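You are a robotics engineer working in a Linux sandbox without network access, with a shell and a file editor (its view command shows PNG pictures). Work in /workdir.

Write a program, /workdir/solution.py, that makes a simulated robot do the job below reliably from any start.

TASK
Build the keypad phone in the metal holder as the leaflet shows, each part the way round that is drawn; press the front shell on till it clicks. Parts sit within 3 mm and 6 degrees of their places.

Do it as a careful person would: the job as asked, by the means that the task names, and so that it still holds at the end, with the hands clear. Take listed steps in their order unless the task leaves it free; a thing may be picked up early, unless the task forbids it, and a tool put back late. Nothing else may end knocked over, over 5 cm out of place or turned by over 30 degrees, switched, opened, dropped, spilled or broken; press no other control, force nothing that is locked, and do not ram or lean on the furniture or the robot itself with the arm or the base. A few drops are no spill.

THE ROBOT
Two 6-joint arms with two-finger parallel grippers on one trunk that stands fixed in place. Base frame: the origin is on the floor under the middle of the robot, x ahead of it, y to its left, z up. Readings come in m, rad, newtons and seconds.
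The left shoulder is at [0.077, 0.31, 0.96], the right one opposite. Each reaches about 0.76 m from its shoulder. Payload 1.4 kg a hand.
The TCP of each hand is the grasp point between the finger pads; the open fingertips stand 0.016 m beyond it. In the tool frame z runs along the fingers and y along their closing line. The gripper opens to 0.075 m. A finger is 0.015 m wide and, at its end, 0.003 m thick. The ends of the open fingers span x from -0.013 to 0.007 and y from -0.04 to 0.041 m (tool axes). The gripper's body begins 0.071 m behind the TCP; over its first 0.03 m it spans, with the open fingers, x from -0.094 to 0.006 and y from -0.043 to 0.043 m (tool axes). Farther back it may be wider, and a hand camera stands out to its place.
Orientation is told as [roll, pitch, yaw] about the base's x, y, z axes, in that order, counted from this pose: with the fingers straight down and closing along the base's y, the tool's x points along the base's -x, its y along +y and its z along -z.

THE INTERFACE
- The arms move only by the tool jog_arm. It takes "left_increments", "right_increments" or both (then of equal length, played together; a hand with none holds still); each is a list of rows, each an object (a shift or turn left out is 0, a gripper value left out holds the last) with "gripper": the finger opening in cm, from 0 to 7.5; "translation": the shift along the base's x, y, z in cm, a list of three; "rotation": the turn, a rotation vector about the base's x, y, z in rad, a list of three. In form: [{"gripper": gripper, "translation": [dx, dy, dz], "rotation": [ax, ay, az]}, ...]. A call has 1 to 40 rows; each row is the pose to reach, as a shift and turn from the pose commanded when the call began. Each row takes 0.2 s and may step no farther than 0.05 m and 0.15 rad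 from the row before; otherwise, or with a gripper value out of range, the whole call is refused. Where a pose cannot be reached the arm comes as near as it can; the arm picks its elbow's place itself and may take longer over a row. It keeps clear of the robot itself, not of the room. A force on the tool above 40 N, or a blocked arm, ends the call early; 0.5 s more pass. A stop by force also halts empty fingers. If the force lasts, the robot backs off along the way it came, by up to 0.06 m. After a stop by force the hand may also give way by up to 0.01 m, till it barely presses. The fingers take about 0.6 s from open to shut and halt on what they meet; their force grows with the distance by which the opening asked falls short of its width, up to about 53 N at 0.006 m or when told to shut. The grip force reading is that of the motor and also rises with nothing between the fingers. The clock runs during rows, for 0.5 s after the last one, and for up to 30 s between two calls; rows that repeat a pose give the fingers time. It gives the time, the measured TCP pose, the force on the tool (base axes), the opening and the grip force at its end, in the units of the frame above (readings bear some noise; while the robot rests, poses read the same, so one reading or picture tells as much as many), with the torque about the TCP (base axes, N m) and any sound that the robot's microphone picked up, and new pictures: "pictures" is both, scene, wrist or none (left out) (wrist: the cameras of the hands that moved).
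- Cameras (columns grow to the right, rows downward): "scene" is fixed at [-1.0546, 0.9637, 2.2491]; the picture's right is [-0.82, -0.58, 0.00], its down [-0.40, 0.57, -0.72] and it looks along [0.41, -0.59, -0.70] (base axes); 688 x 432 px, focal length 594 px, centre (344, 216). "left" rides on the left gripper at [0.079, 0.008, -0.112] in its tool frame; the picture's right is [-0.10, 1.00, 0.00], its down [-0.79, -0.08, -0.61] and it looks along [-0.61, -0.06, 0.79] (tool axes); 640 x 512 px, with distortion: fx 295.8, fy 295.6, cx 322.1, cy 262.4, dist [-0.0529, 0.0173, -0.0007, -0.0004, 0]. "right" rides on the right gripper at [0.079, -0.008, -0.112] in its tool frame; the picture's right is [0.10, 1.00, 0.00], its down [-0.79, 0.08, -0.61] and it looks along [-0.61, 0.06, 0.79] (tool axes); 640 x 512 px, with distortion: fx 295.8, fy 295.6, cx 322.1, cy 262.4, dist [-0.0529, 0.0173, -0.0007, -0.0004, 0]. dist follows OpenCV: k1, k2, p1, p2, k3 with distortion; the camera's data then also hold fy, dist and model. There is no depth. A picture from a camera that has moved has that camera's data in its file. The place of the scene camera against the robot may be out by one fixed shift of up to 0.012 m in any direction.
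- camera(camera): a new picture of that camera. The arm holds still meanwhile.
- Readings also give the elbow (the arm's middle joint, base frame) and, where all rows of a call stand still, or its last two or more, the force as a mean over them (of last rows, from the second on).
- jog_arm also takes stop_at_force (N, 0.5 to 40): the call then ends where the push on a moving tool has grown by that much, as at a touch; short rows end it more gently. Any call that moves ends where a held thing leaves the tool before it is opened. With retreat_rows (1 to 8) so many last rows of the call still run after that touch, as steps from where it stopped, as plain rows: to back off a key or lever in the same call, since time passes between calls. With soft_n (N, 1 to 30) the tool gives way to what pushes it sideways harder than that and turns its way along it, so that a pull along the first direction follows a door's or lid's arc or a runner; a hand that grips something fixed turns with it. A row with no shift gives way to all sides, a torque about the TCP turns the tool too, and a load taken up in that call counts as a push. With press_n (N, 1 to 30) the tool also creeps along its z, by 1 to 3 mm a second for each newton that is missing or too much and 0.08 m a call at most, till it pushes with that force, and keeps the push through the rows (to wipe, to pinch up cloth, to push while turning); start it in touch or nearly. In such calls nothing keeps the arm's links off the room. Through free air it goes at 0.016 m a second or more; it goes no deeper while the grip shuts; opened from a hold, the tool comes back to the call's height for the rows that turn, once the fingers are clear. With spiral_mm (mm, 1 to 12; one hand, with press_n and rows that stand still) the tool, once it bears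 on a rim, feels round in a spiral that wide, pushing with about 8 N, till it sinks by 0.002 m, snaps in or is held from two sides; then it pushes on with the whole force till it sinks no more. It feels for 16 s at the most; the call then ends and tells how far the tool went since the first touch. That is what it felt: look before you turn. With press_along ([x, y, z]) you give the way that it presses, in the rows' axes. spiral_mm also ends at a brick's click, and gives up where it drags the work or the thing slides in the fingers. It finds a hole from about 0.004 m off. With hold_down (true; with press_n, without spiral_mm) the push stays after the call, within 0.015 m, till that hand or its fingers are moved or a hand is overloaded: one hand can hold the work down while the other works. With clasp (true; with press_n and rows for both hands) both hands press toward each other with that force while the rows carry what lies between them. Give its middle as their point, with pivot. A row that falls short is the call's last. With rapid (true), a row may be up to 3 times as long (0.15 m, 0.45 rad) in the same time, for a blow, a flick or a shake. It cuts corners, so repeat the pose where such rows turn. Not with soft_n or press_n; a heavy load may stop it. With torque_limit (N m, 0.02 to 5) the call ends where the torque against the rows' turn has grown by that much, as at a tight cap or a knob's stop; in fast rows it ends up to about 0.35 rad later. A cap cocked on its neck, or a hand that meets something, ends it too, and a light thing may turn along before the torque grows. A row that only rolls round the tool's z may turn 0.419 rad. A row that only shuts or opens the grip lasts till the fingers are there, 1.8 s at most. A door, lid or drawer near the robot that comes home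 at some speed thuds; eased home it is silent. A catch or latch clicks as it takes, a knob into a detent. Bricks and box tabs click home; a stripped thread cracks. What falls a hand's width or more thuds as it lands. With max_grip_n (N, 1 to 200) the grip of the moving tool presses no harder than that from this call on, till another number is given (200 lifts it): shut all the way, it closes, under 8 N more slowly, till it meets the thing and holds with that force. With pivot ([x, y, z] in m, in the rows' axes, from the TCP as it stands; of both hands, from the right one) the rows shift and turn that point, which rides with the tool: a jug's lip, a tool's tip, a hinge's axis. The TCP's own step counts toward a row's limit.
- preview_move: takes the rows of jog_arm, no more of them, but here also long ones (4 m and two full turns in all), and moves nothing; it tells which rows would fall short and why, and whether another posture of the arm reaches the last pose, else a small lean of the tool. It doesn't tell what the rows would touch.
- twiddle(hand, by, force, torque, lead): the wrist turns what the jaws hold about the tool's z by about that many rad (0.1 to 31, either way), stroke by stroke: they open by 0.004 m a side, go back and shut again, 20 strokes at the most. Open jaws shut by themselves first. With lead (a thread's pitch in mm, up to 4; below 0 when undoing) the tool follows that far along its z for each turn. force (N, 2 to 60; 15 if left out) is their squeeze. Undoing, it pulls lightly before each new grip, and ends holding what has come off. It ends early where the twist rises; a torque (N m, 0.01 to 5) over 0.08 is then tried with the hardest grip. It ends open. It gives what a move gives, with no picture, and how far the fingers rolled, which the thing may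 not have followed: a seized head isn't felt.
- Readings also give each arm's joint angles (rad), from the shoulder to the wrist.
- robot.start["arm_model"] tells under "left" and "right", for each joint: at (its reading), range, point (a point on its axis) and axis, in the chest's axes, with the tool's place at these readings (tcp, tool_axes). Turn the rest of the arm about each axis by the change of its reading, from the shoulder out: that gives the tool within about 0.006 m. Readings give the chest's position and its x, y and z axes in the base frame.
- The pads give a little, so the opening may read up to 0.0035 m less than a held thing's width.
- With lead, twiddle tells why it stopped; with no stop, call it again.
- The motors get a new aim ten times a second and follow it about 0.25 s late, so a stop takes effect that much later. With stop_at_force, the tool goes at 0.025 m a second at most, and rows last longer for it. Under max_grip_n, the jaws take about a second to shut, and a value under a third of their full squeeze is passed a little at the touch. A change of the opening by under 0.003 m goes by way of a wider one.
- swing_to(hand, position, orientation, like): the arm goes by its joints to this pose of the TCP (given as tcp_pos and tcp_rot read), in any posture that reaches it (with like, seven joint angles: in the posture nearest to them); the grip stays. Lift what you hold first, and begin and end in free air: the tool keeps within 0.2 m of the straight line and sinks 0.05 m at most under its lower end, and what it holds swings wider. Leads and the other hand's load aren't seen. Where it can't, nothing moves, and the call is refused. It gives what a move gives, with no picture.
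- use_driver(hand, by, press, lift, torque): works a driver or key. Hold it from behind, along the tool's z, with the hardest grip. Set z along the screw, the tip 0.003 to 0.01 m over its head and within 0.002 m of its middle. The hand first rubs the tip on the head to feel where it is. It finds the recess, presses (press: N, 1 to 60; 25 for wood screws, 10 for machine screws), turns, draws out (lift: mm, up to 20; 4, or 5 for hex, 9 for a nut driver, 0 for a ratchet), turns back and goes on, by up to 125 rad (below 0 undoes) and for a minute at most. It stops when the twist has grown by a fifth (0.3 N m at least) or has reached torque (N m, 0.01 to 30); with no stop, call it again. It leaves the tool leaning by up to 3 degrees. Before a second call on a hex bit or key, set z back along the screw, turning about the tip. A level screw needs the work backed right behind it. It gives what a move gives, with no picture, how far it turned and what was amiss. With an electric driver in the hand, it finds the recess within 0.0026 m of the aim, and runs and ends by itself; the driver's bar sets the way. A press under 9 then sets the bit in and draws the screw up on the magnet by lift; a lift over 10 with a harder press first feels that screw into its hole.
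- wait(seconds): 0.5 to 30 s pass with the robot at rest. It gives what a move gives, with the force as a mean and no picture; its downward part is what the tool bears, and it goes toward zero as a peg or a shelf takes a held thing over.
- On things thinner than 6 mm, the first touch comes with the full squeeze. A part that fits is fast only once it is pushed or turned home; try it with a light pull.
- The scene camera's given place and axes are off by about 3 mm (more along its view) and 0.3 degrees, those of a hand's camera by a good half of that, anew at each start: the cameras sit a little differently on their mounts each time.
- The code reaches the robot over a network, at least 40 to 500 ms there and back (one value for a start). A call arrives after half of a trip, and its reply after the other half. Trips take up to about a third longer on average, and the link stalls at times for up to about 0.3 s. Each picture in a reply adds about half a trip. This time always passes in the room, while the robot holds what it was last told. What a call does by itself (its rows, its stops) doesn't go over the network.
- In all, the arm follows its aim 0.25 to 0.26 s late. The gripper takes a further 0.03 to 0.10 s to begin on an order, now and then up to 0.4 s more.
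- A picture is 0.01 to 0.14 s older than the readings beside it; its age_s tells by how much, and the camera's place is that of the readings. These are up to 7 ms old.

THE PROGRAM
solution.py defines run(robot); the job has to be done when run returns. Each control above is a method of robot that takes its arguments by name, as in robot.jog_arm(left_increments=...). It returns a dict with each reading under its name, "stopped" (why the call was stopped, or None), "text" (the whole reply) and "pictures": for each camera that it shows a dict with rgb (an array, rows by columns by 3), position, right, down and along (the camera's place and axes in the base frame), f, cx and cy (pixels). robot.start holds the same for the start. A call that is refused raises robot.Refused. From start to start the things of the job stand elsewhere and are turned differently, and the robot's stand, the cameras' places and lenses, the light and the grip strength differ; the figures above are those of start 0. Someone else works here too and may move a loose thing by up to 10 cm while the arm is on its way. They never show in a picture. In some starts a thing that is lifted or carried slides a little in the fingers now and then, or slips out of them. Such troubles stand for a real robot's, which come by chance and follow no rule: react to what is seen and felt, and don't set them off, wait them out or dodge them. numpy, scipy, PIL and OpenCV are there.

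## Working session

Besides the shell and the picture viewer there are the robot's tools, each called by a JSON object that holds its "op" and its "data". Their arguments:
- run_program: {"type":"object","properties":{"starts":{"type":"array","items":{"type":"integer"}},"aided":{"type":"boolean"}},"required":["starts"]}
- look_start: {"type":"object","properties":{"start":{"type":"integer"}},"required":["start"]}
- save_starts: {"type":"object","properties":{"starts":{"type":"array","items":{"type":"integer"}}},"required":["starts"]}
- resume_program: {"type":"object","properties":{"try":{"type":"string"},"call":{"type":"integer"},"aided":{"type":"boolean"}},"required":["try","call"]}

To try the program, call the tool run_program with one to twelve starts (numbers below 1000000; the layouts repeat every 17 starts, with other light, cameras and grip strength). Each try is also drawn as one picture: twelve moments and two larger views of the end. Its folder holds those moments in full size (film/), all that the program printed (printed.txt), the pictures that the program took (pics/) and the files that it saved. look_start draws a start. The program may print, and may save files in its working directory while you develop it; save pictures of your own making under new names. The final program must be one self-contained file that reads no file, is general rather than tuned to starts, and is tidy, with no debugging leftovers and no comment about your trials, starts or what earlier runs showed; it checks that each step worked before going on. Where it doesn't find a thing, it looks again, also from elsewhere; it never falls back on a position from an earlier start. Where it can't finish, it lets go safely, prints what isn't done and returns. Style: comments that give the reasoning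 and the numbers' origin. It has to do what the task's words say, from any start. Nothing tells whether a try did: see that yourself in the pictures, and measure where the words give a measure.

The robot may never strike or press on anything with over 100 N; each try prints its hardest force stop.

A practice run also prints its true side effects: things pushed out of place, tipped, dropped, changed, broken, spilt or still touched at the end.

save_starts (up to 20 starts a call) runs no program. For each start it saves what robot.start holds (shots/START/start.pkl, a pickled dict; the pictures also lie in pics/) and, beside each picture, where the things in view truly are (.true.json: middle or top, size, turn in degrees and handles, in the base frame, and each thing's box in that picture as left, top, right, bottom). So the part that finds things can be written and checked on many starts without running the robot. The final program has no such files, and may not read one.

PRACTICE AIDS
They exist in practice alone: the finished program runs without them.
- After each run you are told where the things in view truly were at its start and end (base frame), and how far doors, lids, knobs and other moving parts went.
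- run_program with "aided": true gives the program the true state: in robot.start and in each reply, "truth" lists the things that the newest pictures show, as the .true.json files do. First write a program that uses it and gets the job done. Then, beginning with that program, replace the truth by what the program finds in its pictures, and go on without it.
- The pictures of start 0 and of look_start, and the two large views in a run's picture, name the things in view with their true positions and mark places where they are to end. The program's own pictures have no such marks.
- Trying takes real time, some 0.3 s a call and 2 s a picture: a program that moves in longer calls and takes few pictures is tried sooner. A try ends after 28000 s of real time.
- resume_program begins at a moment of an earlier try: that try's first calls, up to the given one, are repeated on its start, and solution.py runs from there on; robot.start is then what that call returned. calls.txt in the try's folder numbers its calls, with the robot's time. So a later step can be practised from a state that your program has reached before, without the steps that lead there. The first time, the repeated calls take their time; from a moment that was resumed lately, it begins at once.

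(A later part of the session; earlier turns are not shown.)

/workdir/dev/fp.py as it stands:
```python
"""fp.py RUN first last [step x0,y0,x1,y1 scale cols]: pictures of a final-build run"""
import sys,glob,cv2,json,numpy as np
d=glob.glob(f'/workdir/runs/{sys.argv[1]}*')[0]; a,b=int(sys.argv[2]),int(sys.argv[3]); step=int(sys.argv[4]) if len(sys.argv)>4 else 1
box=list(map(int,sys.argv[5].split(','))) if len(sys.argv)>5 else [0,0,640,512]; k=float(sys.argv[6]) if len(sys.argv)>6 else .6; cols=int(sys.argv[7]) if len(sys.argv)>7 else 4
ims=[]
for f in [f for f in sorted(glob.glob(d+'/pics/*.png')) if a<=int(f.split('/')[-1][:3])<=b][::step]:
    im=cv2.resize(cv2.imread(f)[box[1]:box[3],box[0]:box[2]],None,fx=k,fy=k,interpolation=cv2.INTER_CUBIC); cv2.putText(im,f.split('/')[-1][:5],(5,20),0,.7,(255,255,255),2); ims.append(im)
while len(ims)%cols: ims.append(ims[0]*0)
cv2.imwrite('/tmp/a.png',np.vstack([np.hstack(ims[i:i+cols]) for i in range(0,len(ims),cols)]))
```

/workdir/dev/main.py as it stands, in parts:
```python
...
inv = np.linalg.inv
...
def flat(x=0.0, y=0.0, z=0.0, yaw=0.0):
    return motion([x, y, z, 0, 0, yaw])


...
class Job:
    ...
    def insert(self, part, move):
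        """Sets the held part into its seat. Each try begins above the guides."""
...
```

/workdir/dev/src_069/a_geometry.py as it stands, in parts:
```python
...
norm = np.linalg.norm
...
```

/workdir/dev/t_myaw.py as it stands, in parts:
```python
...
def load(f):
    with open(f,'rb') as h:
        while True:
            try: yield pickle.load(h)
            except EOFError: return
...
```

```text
truly, parts that move: brown mailer left inner wall turns from 90 (shut) to 0 (open) degrees: -0 at the start, -0 to -0 on the way, -0 at the end; brown mailer left wall top turns from 90 (shut) to 0 (open) degrees: -0 at the start, -0 to -0 on the way, -0 at the end; brown mailer left outer wall turns from 90 (shut) to 0 (open) degrees: -0 at the start, -0 to -0 on the way, -0 at the end; brown mailer left front ear turns from 90 (shut) to 0 (open) degrees: -0 at the start, -0 to -0 on the way, -0 at the end; brown mailer left back ear turns from 90 (shut) to 0 (open) degrees: 0 at the start, 0 to 0 on the way, 0 at the end; brown mailer left lid wing turns from 90 (shut) to 0 (open) degrees: 0 at the start, 0 to 0 on the way, 0 at the end
Trying again: stopped in row 16 (right hand): the held thing left the tool; the commanded pose is now the measured one.
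Trying again: the display is not where it was.
The phone is built, and its front shell has clicked on.

start 168: the program ran to its end; ended at 997 s after 328 calls; force stops 0; side effects: none; picture: runs/069_start168/film.png
truly, at the start (base frame, m): rear shell middle [0.323, 0.138, 0.758], turned 109.0 degrees; small battery middle [0.313, 0.219, 0.755], turned 96.0 degrees; loudspeaker middle [0.393, 0.227, 0.755], turned 6.0 degrees; rear camera middle [0.447, 0.233, 0.755], turned -84.0 degrees; vibration motor middle [0.502, 0.238, 0.755], turned -84.0 degrees; torch module middle [0.471, 0.15, 0.755], turned 6.0 degrees; main board middle [0.334, -0.084, 0.754], turned -90.0 degrees; display module middle [0.313, -0.179, 0.754], turned 90.0 degrees; earpiece middle [0.388, -0.179, 0.754], turned -90.0 degrees; keypad middle [0.468, -0.18, 0.756], turned -90.0 degrees; front shell middle [0.476, -0.074, 0.75], turned 70.0 degrees; parts rest middle [0.407, 0.183, 0.746], turned -84.0 degrees; brown mailer left front ear middle [0.276, -0.505, 0.741], turned to -0.0 degrees (shut 90.0, open 0.0); brown mailer left inner wall middle [0.355, -0.431, 0.741], turned to -0.0 degrees (shut 90.0, open 0.0); brown mailer left wall top middle [0.355, -0.463, 0.741], turned to -0.0 degrees (shut 90.0, open 0.0); brown mailer left outer wall middle [0.355, -0.495, 0.741], turned to -0.0 degrees (shut 90.0, open 0.0)
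truly, at the end (base frame, m): rear shell middle [0.405, 0.03, 0.756], turned -90.0 degrees; main board middle [0.406, 0.03, 0.761], turned -90.0 degrees; display module middle [0.426, 0.03, 0.762], turned -90.0 degrees; keypad middle [0.377, 0.03, 0.764], turned -90.0 degrees; front shell middle [0.405, 0.03, 0.761], turned -90.0 degrees; brown mailer left front ear middle [0.276, -0.505, 0.741], turned to -0.0 degrees (shut 90.0, open 0.0); brown mailer left inner wall middle [0.355, -0.431, 0.741], turned to -0.0 degrees (shut 90.0, open 0.0); brown mailer left wall top middle [0.355, -0.463, 0.741], turned to -0.0 degrees (shut 90.0, open 0.0); brown mailer left outer wall middle [0.355, -0.495, 0.741], turned to -0.0 degrees (shut 90.0, open 0.0); mended phone middle [0.355, -0.31, 0.748], turned -86.0 degrees; brown mailer left back ear middle [0.434, -0.505, 0.741], turned to 0.0 degrees (shut 90.0, open 0.0); brown mailer front wall middle [0.275, -0.615, 0.741], turned to 0.0 degrees (shut 90.0, open 0.0); brown mailer middle [0.355, -0.615, 0.741], turned -90.0 degrees; boxed charger middle [0.495, -0.31, 0.749], turned -95.0 degrees; brown mailer back wall middle [0.436, -0.615, 0.741], turned to -0.0 degrees (shut 90.0, open 0.0); brown mailer left lid wing middle [0.515, -0.514, 0.741], turned to 0.0 degrees (shut 90.0, open 0.0)
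truly, parts that move: brown mailer left front ear turns from 90 (shut) to 0 (open) degrees: -0 at the start, -0 to -0 on the way, -0 at the end; brown mailer left inner wall turns from 90 (shut) to 0 (open) degrees: -0 at the start, -0 to -0 on the way, -0 at the end; brown mailer left wall top turns from 90 (shut) to 0 (open) degrees: -0 at the start, -0 to -0 on the way, -0 at the end; brown mailer left outer wall turns from 90 (shut) to 0 (open) degrees: -0 at the start, -0 to -0 on the way, -0 at the end; brown mailer left back ear turns from 90 (shut) to 0 (open) degrees: 0 at the start, 0 to 0 on the way, 0 at the end; brown mailer front wall turns from 90 (shut) to 0 (open) degrees: 0 at the start, 0 to 0 on the way, 0 at the end; brown mailer back wall turns from 90 (shut) to 0 (open) degrees: -0 at the start, -0 to -0 on the way, -0 at the end; brown mailer left lid wing turns from 90 (shut) to 0 (open) degrees: 0 at the start, 0 to 0 on the way, 0 at the end
The phone is built, and its front shell has clicked on.

start 169: the program ran to its end; ended at 325 s after 101 calls; force stops 0; side effects: none; picture: runs/069_start169/film.png
truly, at the start (base frame, m): rear shell middle [0.46, -0.114, 0.758], turned -177.0 degrees; small battery middle [0.401, 0.167, 0.755], turned 92.0 degrees; loudspeaker middle [0.481, 0.17, 0.755], turned 2.0 degrees; rear camera middle [0.536, 0.172, 0.755], turned -88.0 degrees; vibration motor middle [0.591, 0.174, 0.755], turned -88.0 degrees; torch module middle [0.554, 0.088, 0.755], turned 2.0 degrees; main board middle [0.43, -0.135, 0.754], turned -90.0 degrees; display module middle [0.41, -0.23, 0.754], turned 90.0 degrees; earpiece middle [0.485, -0.23, 0.754], turned -90.0 degrees; keypad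 middle [0.565, -0.23, 0.756], turned -90.0 degrees; front shell middle [0.574, -0.169, 0.75], turned 93.0 degrees; parts rest middle [0.51, -0.185, 0.746], turned -90.0 degrees; mended phone middle [0.455, -0.36, 0.748], turned -86.0 degrees; boxed charger middle [0.595, -0.36, 0.749], turned -95.0 degrees; brown mailer left inner wall middle [0.455, -0.481, 0.741], turned to -0.0 degrees (shut 90.0, open 0.0); parts rest middle [0.493, 0.126, 0.746], turned -88.0 degrees
truly, at the end (base frame, m): rear shell middle [0.457, -0.113, 0.758], turned -177.0 degrees; small battery middle [0.401, 0.167, 0.755], turned 92.0 degrees; vibration motor middle [0.591, 0.174, 0.755], turned -88.0 degrees; torch module middle [0.554, 0.088, 0.755], turned 2.0 degrees; main board middle [0.427, -0.134, 0.754], turned -91.0 degrees; display module middle [0.41, -0.23, 0.754], turned 90.0 degrees; earpiece middle [0.485, -0.23, 0.754], turned -90.0 degrees; front shell middle [0.574, -0.169, 0.75], turned 93.0 degrees; brown mailer left front ear middle [0.376, -0.555, 0.741], turned to -0.0 degrees (shut 90.0, open 0.0); mended phone middle [0.455, -0.36, 0.748], turned -86.0 degrees; brown mailer left inner wall middle [0.455, -0.481, 0.741], turned to -0.0 degrees (shut 90.0, open 0.0); brown mailer left wall top middle [0.455, -0.513, 0.741], turned to -0.0 degrees (shut 90.0, open 0.0); brown mailer left outer wall middle [0.455, -0.545, 0.741], turned to -0.0 degrees (shut 90.0, open 0.0); brown mailer front wall middle [0.375, -0.665, 0.741], turned to 0.0 degrees (shut 90.0, open 0.0); brown mailer left back ear middle [0.534, -0.555, 0.741], turned to 0.0 degrees (shut 90.0, open 0.0); brown mailer middle [0.455, -0.665, 0.741], turned -90.0 degrees
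truly, parts that move: brown mailer left inner wall turns from 90 (shut) to 0 (open) degrees: -0 at the start, -0 to -0 on the way, -0 at the end; brown mailer left front ear turns from 90 (shut) to 0 (open) degrees: -0 at the start, -0 to -0 on the way, -0 at the end; brown mailer left wall top turns from 90 (shut) to 0 (open) degrees: -0 at the start, -0 to -0 on the way, -0 at the end; brown mailer left outer wall turns from 90 (shut) to 0 (open) degrees: -0 at the start, -0 to -0 on the way, -0 at the end; brown mailer front wall turns from 90 (shut) to 0 (open) degrees: 0 at the start, 0 to 0 on the way, 0 at the end; brown mailer left back ear turns from 90 (shut) to 0 (open) degrees: 0 at the start, 0 to 0 on the way, 0 at the end
Trying again: the fingers do not get down around the rear shell.
Trying again: the main board has come up with the rear shell.
Trying again: the main board has come up with the rear shell.
Giving up: the rear shell is jammed in the main board, and is left rather than forced. Not done: fitting the rear shell, fitting the battery, fitting the torch, fitting the loudspeaker, fitting the motor, fitting the rear camera, fitting the main board, fitting the earpiece, fitting the display, fitting the keypad, fitting the front shell, pressing the front shell on.

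start 170: the program ran to its end; ended at 1045 s after 375 calls; force stops 0; side effects: none; picture: runs/069_start170/film.png
truly, at the start (base frame, m): rear shell middle [0.523, 0.0, 0.758], turned 159.0 degrees; small battery middle [0.386, 0.19, 0.755], turned 89.0 degrees; loudspeaker middle [0.466, 0.189, 0.755], turned -1.0 degrees; rear camera middle [0.521, 0.188, 0.755], turned -91.0 degrees; vibration motor middle [0.576, 0.187, 0.755], turned -91.0 degrees; torch module middle [0.535, 0.103, 0.755], turned -1.0 degrees; main board middle [0.483, -0.125, 0.754], turned -92.0 degrees; display module middle [0.459, -0.219, 0.754], turned 88.0 degrees; earpiece middle [0.534, -0.222, 0.754], turned -92.0 degrees; keypad middle [0.614, -0.225, 0.756], turned -92.0 degrees; front shell middle [0.638, -0.134, 0.75], turned -92.0 degrees; mended phone middle [0.455, -0.36, 0.748], turned -86.0 degrees; parts rest middle [0.561, -0.178, 0.746], turned -92.0 degrees; parts rest middle [0.476, 0.144, 0.746], turned -91.0 degrees; boxed charger middle [0.595, -0.36, 0.749], turned -95.0 degrees; brown mailer left inner wall middle [0.455, -0.481, 0.741], turned to -0.0 degrees (shut 90.0, open 0.0)
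truly, at the end (base frame, m): rear shell middle [0.505, -0.019, 0.756], turned -90.0 degrees; small battery middle [0.481, -0.019, 0.755], turned -90.0 degrees; loudspeaker middle [0.519, -0.019, 0.755], turned 90.0 degrees; rear camera middle [0.538, -0.01, 0.755], turned -90.0 degrees; vibration motor middle [0.538, -0.029, 0.755], turned -71.0 degrees; torch module middle [0.553, -0.02, 0.755], turned 90.0 degrees; main board middle [0.505, -0.019, 0.761], turned -90.0 degrees; display module middle [0.526, -0.019, 0.762], turned -90.0 degrees; earpiece middle [0.555, -0.019, 0.762], turned -90.0 degrees; keypad middle [0.476, -0.019, 0.764], turned -90.0 degrees; front shell middle [0.505, -0.019, 0.761], turned -90.0 degrees; brown mailer left front ear middle [0.376, -0.555, 0.741], turned to -0.0 degrees (shut 90.0, open 0.0); mended phone middle [0.455, -0.36, 0.748], turned -86.0 degrees; brown mailer left inner wall middle [0.455, -0.481, 0.741], turned to -0.0 degrees (shut 90.0, open 0.0); brown mailer left outer wall middle [0.455, -0.545, 0.741], turned to -0.0 degrees (shut 90.0, open 0.0); brown mailer front wall middle [0.375, -0.665, 0.741], turned to 0.0 degrees (shut 90.0, open 0.0)
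truly, parts that move: brown mailer left inner wall turns from 90 (shut) to 0 (open) degrees: -0 at the start, -0 to -0 on the way, -0 at the end; brown mailer left front ear turns from 90 (shut) to 0 (open) degrees: -0 at the start, -0 to -0 on the way, -0 at the end; brown mailer left wall top turns from 90 (shut) to 0 (open) degrees: -0 at the start, -0 to -0 on the way, -0 at the end; brown mailer left outer wall turns from 90 (shut) to 0 (open) degrees: -0 at the start, -0 to -0 on the way, -0 at the end; brown mailer front wall turns from 90 (shut) to 0 (open) degrees: 0 at the start, 0 to 0 on the way, 0 at the end; brown mailer left back ear turns from 90 (shut) to 0 (open) degrees: 0 at the start, 0 to 0 on the way, 0 at the end
Trying again: the loudspeaker has slid in the fingers.
The phone is built, and its front shell has clicked on.

start 171: the program ran to its end; ended at 1296 s after 468 calls; force stops 0; side effects: none; picture: runs/069_start171/film.png
truly, at the start (base frame, m): rear shell middle [0.515, 0.049, 0.76], turned 103.0 degrees; small battery middle [0.421, 0.293, 0.755], turned 90.0 degrees; loudspeaker middle [0.501, 0.293, 0.755], turned 0.0 degrees; rear camera middle [0.556, 0.292, 0.755], turned -90.0 degrees; vibration motor middle [0.611, 0.292, 0.755], turned -90.0 degrees; torch module middle [0.571, 0.207, 0.755], turned 0.0 degrees; main board middle [0.421, -0.042, 0.754], turned -94.0 degrees; display module middle [0.394, -0.136, 0.754], turned 86.0 degrees; earpiece middle [0.469, -0.141, 0.754], turned -94.0 degrees; keypad middle [0.549, -0.147, 0.756], turned -94.0 degrees; front shell middle [0.575, -0.056, 0.75], turned -94.0 degrees; parts rest middle [0.511, 0.248, 0.746], turned -90.0 degrees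; parts rest middle [0.497, -0.098, 0.746], turned -94.0 degrees; mended phone middle [0.455, -0.26, 0.748], turned -86.0 degrees; brown mailer left inner wall middle [0.455, -0.381, 0.741], turned to -0.0 degrees (shut 90.0, open 0.0); boxed charger middle [0.595, -0.26, 0.749], turned -95.0 degrees
truly, at the end (base frame, m): rear shell middle [0.505, 0.08, 0.756], turned -90.0 degrees; display module middle [0.526, 0.079, 0.762], turned -90.0 degrees; keypad middle [0.477, 0.079, 0.764], turned -90.0 degrees; front shell middle [0.505, 0.08, 0.761], turned -90.0 degrees; brown mailer left front ear middle [0.376, -0.455, 0.741], turned to -0.0 degrees (shut 90.0, open 0.0); brown mailer front wall middle [0.375, -0.565, 0.741], turned to 0.0 degrees (shut 90.0, open 0.0); brown mailer left wall top middle [0.455, -0.413, 0.741], turned to -0.0 degrees (shut 90.0, open 0.0); brown mailer left outer wall middle [0.455, -0.445, 0.741], turned to -0.0 degrees (shut 90.0, open 0.0); brown mailer left inner wall middle [0.455, -0.381, 0.741], turned to -0.0 degrees (shut 90.0, open 0.0); brown mailer middle [0.455, -0.565, 0.741], turned -90.0 degrees; mended phone middle [0.455, -0.26, 0.748], turned -86.0 degrees; brown mailer left back ear middle [0.534, -0.455, 0.741], turned to 0.0 degrees (shut 90.0, open 0.0); brown mailer right front ear middle [0.376, -0.675, 0.741], turned to -0.0 degrees (shut 90.0, open 0.0); parts rest middle [0.511, 0.248, 0.746], turned -90.0 degrees; brown mailer back wall middle [0.536, -0.565, 0.741], turned to -0.0 degrees (shut 90.0, open 0.0); brown mailer right outer wall middle [0.455, -0.685, 0.741], turned to -0.0 degrees (shut 90.0, open 0.0)
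truly, parts that move: brown mailer left inner wall turns from 90 (shut) to 0 (open) degrees: -0 at the start, -0 to -0 on the way, -0 at the end; brown mailer left front ear turns from 90 (shut) to 0 (open) degrees: -0 at the start, -0 to -0 on the way, -0 at the end; brown mailer front wall turns from 90 (shut) to 0 (open) degrees: 0 at the start, 0 to 0 on the way, 0 at the end; brown mailer left wall top turns from 90 (shut) to 0 (open) degrees: -0 at the start, -0 to -0 on the way, -0 at the end; brown mailer left outer wall turns from 90 (shut) to 0 (open) degrees: -0 at the start, -0 to -0 on the way, -0 at the end; brown mailer left back ear turns from 90 (shut) to 0 (open) degrees: 0 at the start, 0 to 0 on the way, 0 at the end; brown mailer left lid wing turns from 90 (shut) to 0 (open) degrees: 0 at the start, 0 to 0 on the way, 0 at the end; brown mailer back wall turns from 90 (shut) to 0 (open) degrees: -0 at the start, -0 to -0 on the way, -0 at the end
Trying again: the torch sits too deep in the fingers.
The phone is built, and its front shell has clicked on.

start 172: the program ran to its end; ended at 853 s after 284 calls; force stops 0; side effects: none; picture: runs/069_start172/film.png
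truly, at the start (base frame, m): rear shell middle [0.445, -0.077, 0.759], turned -68.0 degrees; small battery middle [0.322, 0.137, 0.755], turned 85.0 degrees; loudspeaker middle [0.401, 0.131, 0.755], turned -5.0 degrees; rear camera middle [0.456, 0.126, 0.755], turned -95.0 degrees; vibration motor middle [0.511, 0.122, 0.755], turned -95.0 degrees; torch module middle [0.464, 0.04, 0.755], turned -5.0 degrees; main board middle [0.335, -0.215, 0.754], turned -88.0 degrees; display module middle [0.319, -0.31, 0.754], turned 92.0 degrees; earpiece middle [0.394, -0.307, 0.754], turned -88.0 degrees; keypad middle [0.474, -0.304, 0.756], turned -88.0 degrees; front shell middle [0.49, -0.211, 0.75], turned -88.0 degrees; parts rest middle [0.417, -0.261, 0.746], turned -88.0 degrees; mended phone middle [0.355, -0.41, 0.748], turned -86.0 degrees; boxed charger middle [0.495, -0.41, 0.749], turned -95.0 degrees; parts rest middle [0.408, 0.085, 0.746], turned -95.0 degrees; brown mailer left inner wall middle [0.355, -0.531, 0.741], turned to -0.0 degrees (shut 90.0, open 0.0)
truly, at the end (base frame, m): rear shell middle [0.405, -0.07, 0.756], turned -90.0 degrees; small battery middle [0.382, -0.07, 0.755], turned -90.0 degrees; loudspeaker middle [0.419, -0.07, 0.755], turned 90.0 degrees; rear camera middle [0.438, -0.061, 0.755], turned -90.0 degrees; vibration motor middle [0.438, -0.08, 0.755], turned -91.0 degrees; torch module middle [0.454, -0.07, 0.755], turned -90.0 degrees; main board middle [0.406, -0.07, 0.761], turned -90.0 degrees; display module middle [0.426, -0.069, 0.762], turned -90.0 degrees; earpiece middle [0.455, -0.069, 0.762], turned -90.0 degrees; keypad middle [0.377, -0.07, 0.764], turned -90.0 degrees; front shell middle [0.405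, -0.07, 0.761], turned -90.0 degrees; mended phone middle [0.355, -0.41, 0.748], turned -86.0 degrees; brown mailer left inner wall middle [0.355, -0.531, 0.741], turned to -0.0 degrees (shut 90.0, open 0.0); brown mailer left wall top middle [0.355, -0.563, 0.741], turned to -0.0 degrees (shut 90.0, open 0.0); brown mailer left front ear middle [0.276, -0.605, 0.741], turned to -0.0 degrees (shut 90.0, open 0.0); brown mailer left outer wall middle [0.355, -0.595, 0.741], turned to -0.0 degrees (shut 90.0, open 0.0)
truly, parts that move: brown mailer left inner wall turns from 90 (shut) to 0 (open) degrees: -0 at the start, -0 to -0 on the way, -0 at the end; brown mailer left wall top turns from 90 (shut) to 0 (open) degrees: -0 at the start, -0 to -0 on the way, -0 at the end; brown mailer left front ear turns from 90 (shut) to 0 (open) degrees: -0 at the start, -0 to -0 on the way, -0 at the end; brown mailer left outer wall turns from 90 (shut) to 0 (open) degrees: -0 at the start, -0 to -0 on the way, -0 at the end; brown mailer front wall turns from 90 (shut) to 0 (open) degrees: 0 at the start, 0 to 0 on the way, 0 at the end; brown mailer left back ear turns from 90 (shut) to 0 (open) degrees: 0 at the start, 0 to 0 on the way, 0 at the end; brown mailer left lid wing turns from 90 (shut) to 0 (open) degrees: 0 at the start, 0 to 0 on the way, 0 at the end
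The phone is built, and its front shell has clicked on.
```

```bash
cd /workdir; ls runs/069_start163/film; cat > dev/t_inner.py <<'EOF'
"""for each run: the newest near view in which the open rear shell shows its blue battery (just before the board covers it)"""
import sys,glob,cv2,json,numpy as np
H={0:(505,-20),9:(505,-20),16:(505,-20),1:(505,80),2:(405,-70),4:(405,30),15:(405,30),5:(455,-20),6:(405,80),12:(405,80),7:(455,130),8:(455,-70),10:(405,130),11:(405,-20),13:(355,30),14:(355,-20)}
ims=[]
for s in map(int,sys.argv[2:]):
    d=f'/workdir/runs/{sys.argv[1]}_start{s}'; hx,hy=H[s%17]; best=None
    for f in sorted(glob.glob(d+'/pics/*_left.png')+glob.glob(d+'/pics/*_right.png'),key=lambda f:int(f.split('/')[-1].split('_')[0])):
        c=json.load(open(f[:-4]+'.json')); R=np.array([c['right'],c['down'],c['along']]); p=1000*np.array(c['position'])
        def px(x):
            v=R@(np.array(x)-p); return np.array([c['cx'],c['cy']])+c['f']*v[:2]/v[2],np.linalg.norm(v)
        u,dist=px((hx+30,hy,757))
        if not(165<dist<215 and abs(u[0]-322)<70 and 120<u[1]<215): continue
        im=cv2.imread(f).astype(int); b=px((hx-24,hy,757))[0].astype(int)
        w=im[max(0,b[1]-25):b[1]+25,b[0]-25:b[0]+25]
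        if w.size and ((w[...,0]>1.35*w[...,2]+5)&(w[...,0]>w[...,1]+10)).mean()>.2: best=f,u.astype(int)
    f,u=best; im=cv2.imread(f)[max(0,u[1]-95):,u[0]-75:u[0]+75][:170]; im=cv2.resize(im,None,fx=2.6,fy=2.6,interpolation=cv2.INTER_CUBIC)
    cv2.putText(im,f'{s} {f.split("/")[-1][:5]}',(5,20),0,.7,(255,255,255),2); ims.append(im)
while len(ims)%4: ims.append(ims[0]*0)
cv2.imwrite('/tmp/a.png',np.vstack([np.hstack(ims[i:i+4]) for i in range(0,len(ims),4)]))
EOF
python dev/t_inner.py 069 161 162 163 164 165 166 167 168 170 171 172
```

```text
00_0s.png
01_48s.png
02_75s.png
03_122s.png
04_161s.png
05_233s.png
06_296s.png
07_416s.png
08_522s.png
09_723s.png
10_847s.png
11_959s.png
```

View /tmp/a.png

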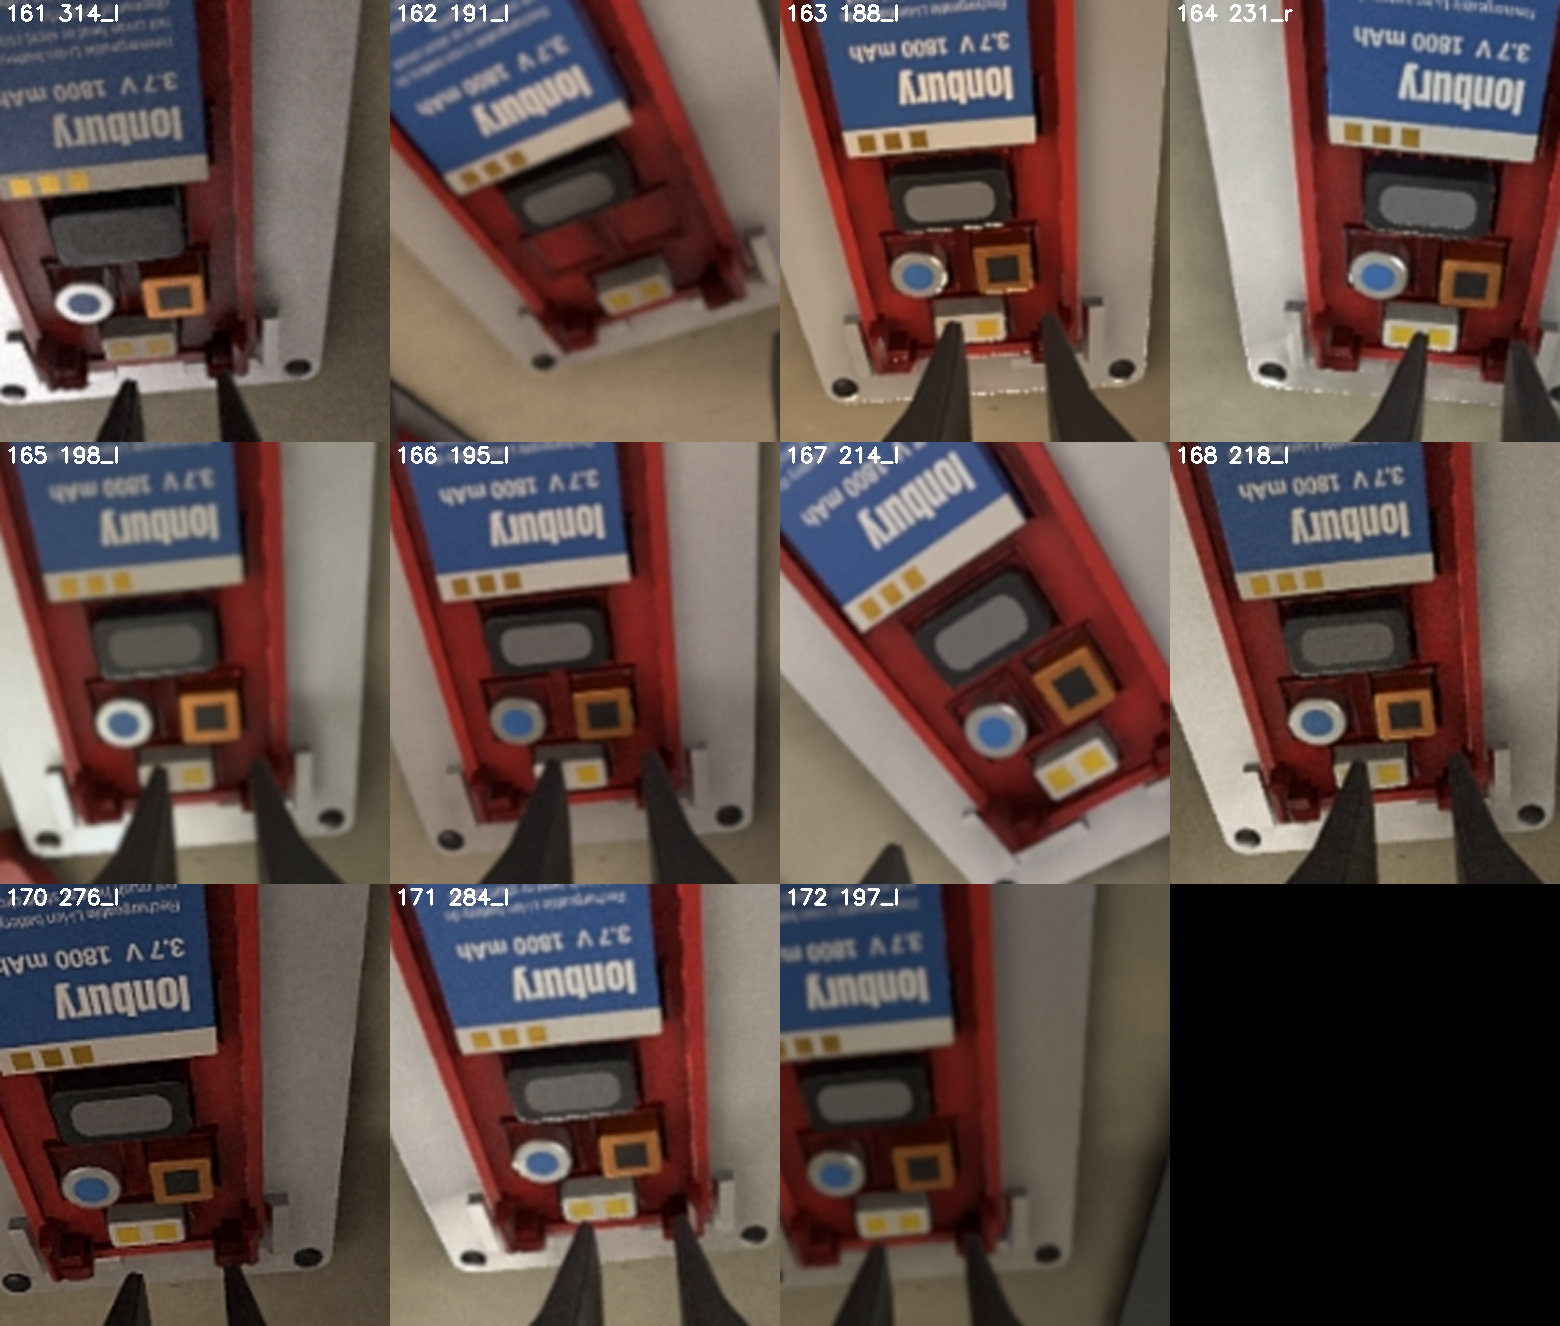

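```bash
cd /workdir; python - <<'EOF'
import glob,json,numpy as np
from scipy.spatial.transform import Rotation as Rt
import sys; sys.path.insert(0,'dev')
import pickle
from main import *
class R:
    class Refused(Exception): pass
r=R(); r.start=pickle.load(open('shots/0/start.pkl','rb')); job=Job(r); M={a.side:a.mount.value for a in job.world.arms}
for f in sorted(glob.glob('runs/069_start170/pics/*_left.json')+glob.glob('runs/069_start170/pics/*_right.json'),key=lambda f:int(f.split('/')[-1].split('_')[0])):
    n,side=f.split('/')[-1][:-5].split('_')
    if not 195<=int(n)<=262: continue
    d=json.load(open(f)); cam=flat(*1000*np.array(d['position'])); cam[:3,:3]=np.c_[d['right'],d['down'],d['along']]
    t=cam@inv(M[side]); print(n,side[0],t[:3,3].round(1),'yaw',round(np.degrees(np.arctan2(-t[0,1],t[1,1])),1),'lean',round(np.degrees(np.arccos(-t[2,2])),1))
EOF
python dev/fp.py 069_start170 205 256 1 250,150,390,290 1.55 7
```

```text
195 r [514.5  -7.  782. ] yaw 1.4 lean 22.6
196 r [515.3  -7.7 783.9] yaw 1.3 lean 22.9
197 r [515.4  -7.  778.9] yaw 1.3 lean 23.0
201 r [515.3  -8.  805. ] yaw 1.3 lean 23.2
203 r [530.5  -3.7 808.9] yaw 20.6 lean 23.9
212 l [575.8 181.8 827.5] yaw -3.3 lean 22.4
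214 l [573.9 180.4 786.4] yaw -3.4 lean 22.4
215 l [575.9 181.  784.5] yaw -3.2 lean 22.4
216 l [574.2 181.7 774.2] yaw -3.2 lean 22.1
217 l [574.6 181.2 774.5] yaw -3.2 lean 22.3
218 l [574.9 181.9 776.2] yaw -3.3 lean 22.1
221 l [576.8 184.3 800.3] yaw -3.2 lean 22.4
222 l [486.1 -31.4 800.1] yaw -2.1 lean 21.1
224 l [486.2 -32.3 789.1] yaw -2.4 lean 20.7
225 l [486.  -32.8 784.4] yaw -2.4 lean 20.8
228 l [488.3 -31.  807.8] yaw -2.2 lean 20.4
233 r [484.9 -10.4 838.8] yaw 1.3 lean 28.4
234 r [484.1  -9.7 797. ] yaw 1.4 lean 28.3
236 r [485.8  -9.5 794.7] yaw 1.5 lean 28.6
237 r [485.4 -10.2 786.4] yaw 1.2 lean 28.5
240 r [485.5 -10.4 807.8] yaw 1.1 lean 28.5
241 r [484.   -7.6 801.3] yaw 1.4 lean 28.1
242 r [482.7  -7.9 786.2] yaw 1.6 lean 27.8
243 r [484.3  -6.2 785.2] yaw 1.6 lean 28.2
244 r [533.  -16.2 789.6] yaw 1.5 lean 27.9
245 r [532.1 -17.9 778.8] yaw 1.6 lean 27.5
246 r [532.7 -17.1 784.5] yaw 1.5 lean 27.6
248 r [533.2 -16.3 780.2] yaw 1.5 lean 27.7
249 r [532.5 -16.3 778.5] yaw 1.5 lean 27.9
252 r [532.9 -17.7 806.5] yaw 1.5 lean 28.0
254 r [548.4 -14.4 808.6] yaw 19.3 lean 23.6
259 l [520.1 180.4 828.6] yaw -3.6 lean 27.4
260 l [518.8 182.8 789.5] yaw -3.1 lean 27.5
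262 l [519.4 182.7 784. ] yaw -3.3 lean 27.2
```

View /tmp/a.png

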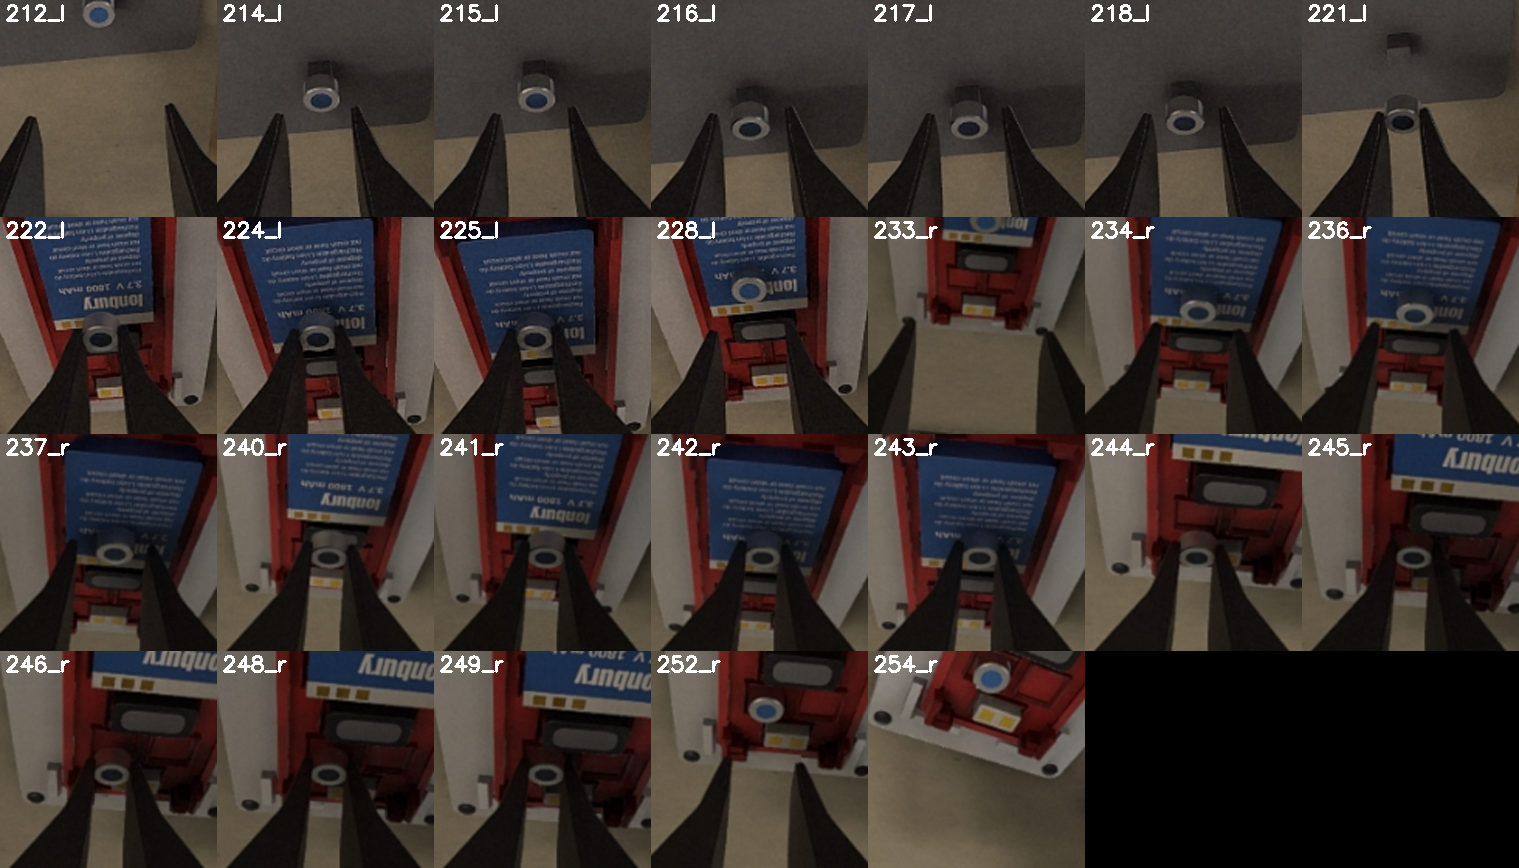

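{"op": "run_program", "data": {"starts": [173,174,175,176,177,178,179,180,181,182,183,184]}}

```text
start 173: the program ran to its end; ended at 199 s after 70 calls; force stops 0; side effects: none; picture: runs/070_start173/film.png
truly, at the start (base frame, m): rear shell middle [0.346, -0.048, 0.759], turned -3.0 degrees; small battery middle [0.315, 0.24, 0.755], turned 90.0 degrees; loudspeaker middle [0.395, 0.24, 0.755], turned 0.0 degrees; rear camera middle [0.45, 0.24, 0.755], turned -90.0 degrees; vibration motor middle [0.505, 0.24, 0.755], turned -90.0 degrees; torch module middle [0.465, 0.155, 0.755], turned 0.0 degrees; main board middle [0.33, -0.087, 0.754], turned -92.0 degrees; display module middle [0.307, -0.181, 0.754], turned 88.0 degrees; earpiece middle [0.382, -0.183, 0.754], turned -92.0 degrees; keypad middle [0.462, -0.186, 0.756], turned -92.0 degrees; front shell middle [0.485, -0.095, 0.75], turned -92.0 degrees; brown mailer left outer wall middle [0.355, -0.495, 0.741], turned to -0.0 degrees (shut 90.0, open 0.0); brown mailer left wall top middle [0.355, -0.463, 0.741], turned to -0.0 degrees (shut 90.0, open 0.0); brown mailer left front ear middle [0.276, -0.505, 0.741], turned to -0.0 degrees (shut 90.0, open 0.0); brown mailer left inner wall middle [0.355, -0.431, 0.741], turned to -0.0 degrees (shut 90.0, open 0.0); brown mailer left back ear middle [0.434, -0.505, 0.741], turned to 0.0 degrees (shut 90.0, open 0.0)
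truly, at the end (base frame, m): rear shell middle [0.345, -0.048, 0.76], turned -4.0 degrees; small battery middle [0.315, 0.24, 0.755], turned 90.0 degrees; loudspeaker middle [0.395, 0.24, 0.755], turned 0.0 degrees; rear camera middle [0.45, 0.24, 0.755], turned -90.0 degrees; vibration motor middle [0.505, 0.24, 0.755], turned -90.0 degrees; torch module middle [0.465, 0.155, 0.755], turned 0.0 degrees; main board middle [0.329, -0.087, 0.755], turned -92.0 degrees; display module middle [0.307, -0.181, 0.754], turned 88.0 degrees; earpiece middle [0.382, -0.183, 0.754], turned -92.0 degrees; keypad middle [0.462, -0.186, 0.756], turned -92.0 degrees; front shell middle [0.485, -0.094, 0.75], turned -92.0 degrees; brown mailer left inner wall middle [0.355, -0.431, 0.741], turned to -0.0 degrees (shut 90.0, open 0.0); brown mailer left front ear middle [0.276, -0.505, 0.741], turned to -0.0 degrees (shut 90.0, open 0.0); brown mailer left wall top middle [0.355, -0.463, 0.741], turned to -0.0 degrees (shut 90.0, open 0.0); brown mailer left outer wall middle [0.355, -0.495, 0.741], turned to -0.0 degrees (shut 90.0, open 0.0); mended phone middle [0.355, -0.31, 0.748], turned -86.0 degrees
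truly, parts that move: brown mailer left outer wall turns from 90 (shut) to 0 (open) degrees: -0 at the start, -0 to -0 on the way, -0 at the end; brown mailer left wall top turns from 90 (shut) to 0 (open) degrees: -0 at the start, -0 to -0 on the way, -0 at the end; brown mailer left front ear turns from 90 (shut) to 0 (open) degrees: -0 at the start, -0 to -0 on the way, -0 at the end; brown mailer left inner wall turns from 90 (shut) to 0 (open) degrees: -0 at the start, -0 to -0 on the way, -0 at the end; brown mailer left back ear turns from 90 (shut) to 0 (open) degrees: 0 at the start, 0 to 0 on the way, 0 at the end; brown mailer front wall turns from 90 (shut) to 0 (open) degrees: 0 at the start, 0 to 0 on the way, 0 at the end
Trying again: the main board has come up with the rear shell.
Trying again: the main board has come up with the rear shell.
Giving up: the rear shell is jammed in the main board, and is left rather than forced. Not done: fitting the rear shell, fitting the battery, fitting the torch, fitting the loudspeaker, fitting the motor, fitting the rear camera, fitting the main board, fitting the earpiece, fitting the display, fitting the keypad, fitting the front shell, pressing the front shell on.

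start 174: the program ran to its end; ended at 1129 s after 330 calls; force stops 0; side effects: none; picture: runs/070_start174/film.png
truly, at the start (base frame, m): rear shell middle [0.429, -0.018, 0.755], turned 91.0 degrees; small battery middle [0.282, 0.238, 0.755], turned 87.0 degrees; loudspeaker middle [0.361, 0.234, 0.755], turned -3.0 degrees; rear camera middle [0.416, 0.232, 0.755], turned -93.0 degrees; vibration motor middle [0.471, 0.23, 0.755], turned -93.0 degrees; torch module middle [0.428, 0.146, 0.755], turned -3.0 degrees; main board middle [0.354, -0.104, 0.754], turned -97.0 degrees; display module middle [0.322, -0.195, 0.754], turned 83.0 degrees; earpiece middle [0.396, -0.205, 0.754], turned -97.0 degrees; keypad middle [0.476, -0.215, 0.756], turned -97.0 degrees; front shell middle [0.507, -0.126, 0.75], turned -97.0 degrees; parts rest middle [0.369, 0.189, 0.746], turned -93.0 degrees; parts rest middle [0.427, -0.163, 0.746], turned -97.0 degrees; mended phone middle [0.355, -0.31, 0.748], turned -86.0 degrees; boxed charger middle [0.495, -0.31, 0.749], turned -95.0 degrees; brown mailer left inner wall middle [0.355, -0.431, 0.741], turned to -0.0 degrees (shut 90.0, open 0.0)
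truly, at the end (base frame, m): rear shell middle [0.405, 0.03, 0.756], turned -90.0 degrees; small battery middle [0.382, 0.03, 0.755], turned -90.0 degrees; loudspeaker middle [0.419, 0.03, 0.755], turned 90.0 degrees; rear camera middle [0.438, 0.04, 0.755], turned -90.0 degrees; vibration motor middle [0.438, 0.021, 0.755], turned -90.0 degrees; torch module middle [0.454, 0.03, 0.755], turned 91.0 degrees; main board middle [0.405, 0.031, 0.761], turned -90.0 degrees; display module middle [0.425, 0.031, 0.762], turned -90.0 degrees; earpiece middle [0.455, 0.03, 0.762], turned -90.0 degrees; keypad middle [0.377, 0.031, 0.764], turned -90.0 degrees; front shell middle [0.405, 0.03, 0.761], turned -90.0 degrees; brown mailer left front ear middle [0.276, -0.505, 0.741], turned to -0.0 degrees (shut 90.0, open 0.0); brown mailer left inner wall middle [0.355, -0.431, 0.741], turned to -0.0 degrees (shut 90.0, open 0.0); brown mailer left wall top middle [0.355, -0.463, 0.741], turned to -0.0 degrees (shut 90.0, open 0.0); brown mailer left outer wall middle [0.355, -0.495, 0.741], turned to -0.0 degrees (shut 90.0, open 0.0); mended phone middle [0.355, -0.31, 0.748], turned -86.0 degrees
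truly, parts that move: brown mailer left inner wall turns from 90 (shut) to 0 (open) degrees: -0 at the start, -0 to -0 on the way, -0 at the end; brown mailer left outer wall turns from 90 (shut) to 0 (open) degrees: -0 at the start, -0 to -0 on the way, -0 at the end; brown mailer front wall turns from 90 (shut) to 0 (open) degrees: 0 at the start, 0 to 0 on the way, 0 at the end; brown mailer left wall top turns from 90 (shut) to 0 (open) degrees: -0 at the start, -0 to -0 on the way, -0 at the end; brown mailer back wall turns from 90 (shut) to 0 (open) degrees: -0 at the start, -0 to -0 on the way, -0 at the end; brown mailer left front ear turns from 90 (shut) to 0 (open) degrees: -0 at the start, -0 to -0 on the way, -0 at the end; brown mailer left lid wing turns from 90 (shut) to 0 (open) degrees: 0 at the start, 0 to 0 on the way, 0 at the end
Trying again: the front shell is not where it was.
The phone is built, and its front shell has clicked on.

start 175: the program ran to its end; ended at 945 s after 315 calls; force stops 0; side effects: none; picture: runs/070_start175/film.png
truly, at the start (base frame, m): rear shell middle [0.395, 0.026, 0.759], turned -18.0 degrees; small battery middle [0.344, 0.168, 0.755], turned 93.0 degrees; loudspeaker middle [0.424, 0.172, 0.755], turned 3.0 degrees; rear camera middle [0.479, 0.175, 0.755], turned -87.0 degrees; vibration motor middle [0.534, 0.178, 0.755], turned -87.0 degrees; torch module middle [0.499, 0.091, 0.755], turned 3.0 degrees; main board middle [0.389, -0.163, 0.754], turned -88.0 degrees; display module middle [0.371, -0.259, 0.754], turned 92.0 degrees; earpiece middle [0.446, -0.257, 0.754], turned -88.0 degrees; keypad middle [0.526, -0.255, 0.756], turned -88.0 degrees; front shell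 middle [0.519, -0.149, 0.75], turned 97.0 degrees; brown mailer left front ear middle [0.326, -0.555, 0.741], turned to -0.0 degrees (shut 90.0, open 0.0); brown mailer left inner wall middle [0.405, -0.481, 0.741], turned to -0.0 degrees (shut 90.0, open 0.0); brown mailer left wall top middle [0.405, -0.513, 0.741], turned to -0.0 degrees (shut 90.0, open 0.0); brown mailer left outer wall middle [0.405, -0.545, 0.741], turned to -0.0 degrees (shut 90.0, open 0.0); mended phone middle [0.405, -0.36, 0.748], turned -86.0 degrees
truly, at the end (base frame, m): rear shell middle [0.455, -0.02, 0.756], turned -90.0 degrees; main board middle [0.456, -0.02, 0.761], turned -90.0 degrees; display module middle [0.476, -0.02, 0.762], turned -90.0 degrees; keypad middle [0.426, -0.02, 0.764], turned -90.0 degrees; front shell middle [0.455, -0.02, 0.761], turned -90.0 degrees; mended phone middle [0.405, -0.36, 0.748], turned -86.0 degrees; brown mailer left front ear middle [0.326, -0.555, 0.741], turned to -0.0 degrees (shut 90.0, open 0.0); brown mailer left inner wall middle [0.405, -0.481, 0.741], turned to -0.0 degrees (shut 90.0, open 0.0); brown mailer left wall top middle [0.405, -0.513, 0.741], turned to -0.0 degrees (shut 90.0, open 0.0); brown mailer left outer wall middle [0.405, -0.545, 0.741], turned to -0.0 degrees (shut 90.0, open 0.0); brown mailer front wall middle [0.325, -0.665, 0.741], turned to 0.0 degrees (shut 90.0, open 0.0); brown mailer left back ear middle [0.484, -0.555, 0.741], turned to 0.0 degrees (shut 90.0, open 0.0); brown mailer middle [0.405, -0.665, 0.741], turned -90.0 degrees; boxed charger middle [0.545, -0.36, 0.749], turned -95.0 degrees; parts rest middle [0.47, -0.211, 0.746], turned -88.0 degrees; brown mailer back wall middle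 [0.486, -0.665, 0.741], turned to -0.0 degrees (shut 90.0, open 0.0)
truly, parts that move: brown mailer left front ear turns from 90 (shut) to 0 (open) degrees: -0 at the start, -0 to -0 on the way, -0 at the end; brown mailer left inner wall turns from 90 (shut) to 0 (open) degrees: -0 at the start, -0 to -0 on the way, -0 at the end; brown mailer left wall top turns from 90 (shut) to 0 (open) degrees: -0 at the start, -0 to -0 on the way, -0 at the end; brown mailer left outer wall turns from 90 (shut) to 0 (open) degrees: -0 at the start, -0 to -0 on the way, -0 at the end; brown mailer front wall turns from 90 (shut) to 0 (open) degrees: 0 at the start, 0 to 0 on the way, 0 at the end; brown mailer left back ear turns from 90 (shut) to 0 (open) degrees: 0 at the start, 0 to 0 on the way, 0 at the end; brown mailer back wall turns from 90 (shut) to 0 (open) degrees: -0 at the start, -0 to -0 on the way, -0 at the end
The phone is built, and its front shell has clicked on.

start 176: the program ran to its end; ended at 886 s after 299 calls; force stops 0; side effects: none; picture: runs/070_start176/film.png
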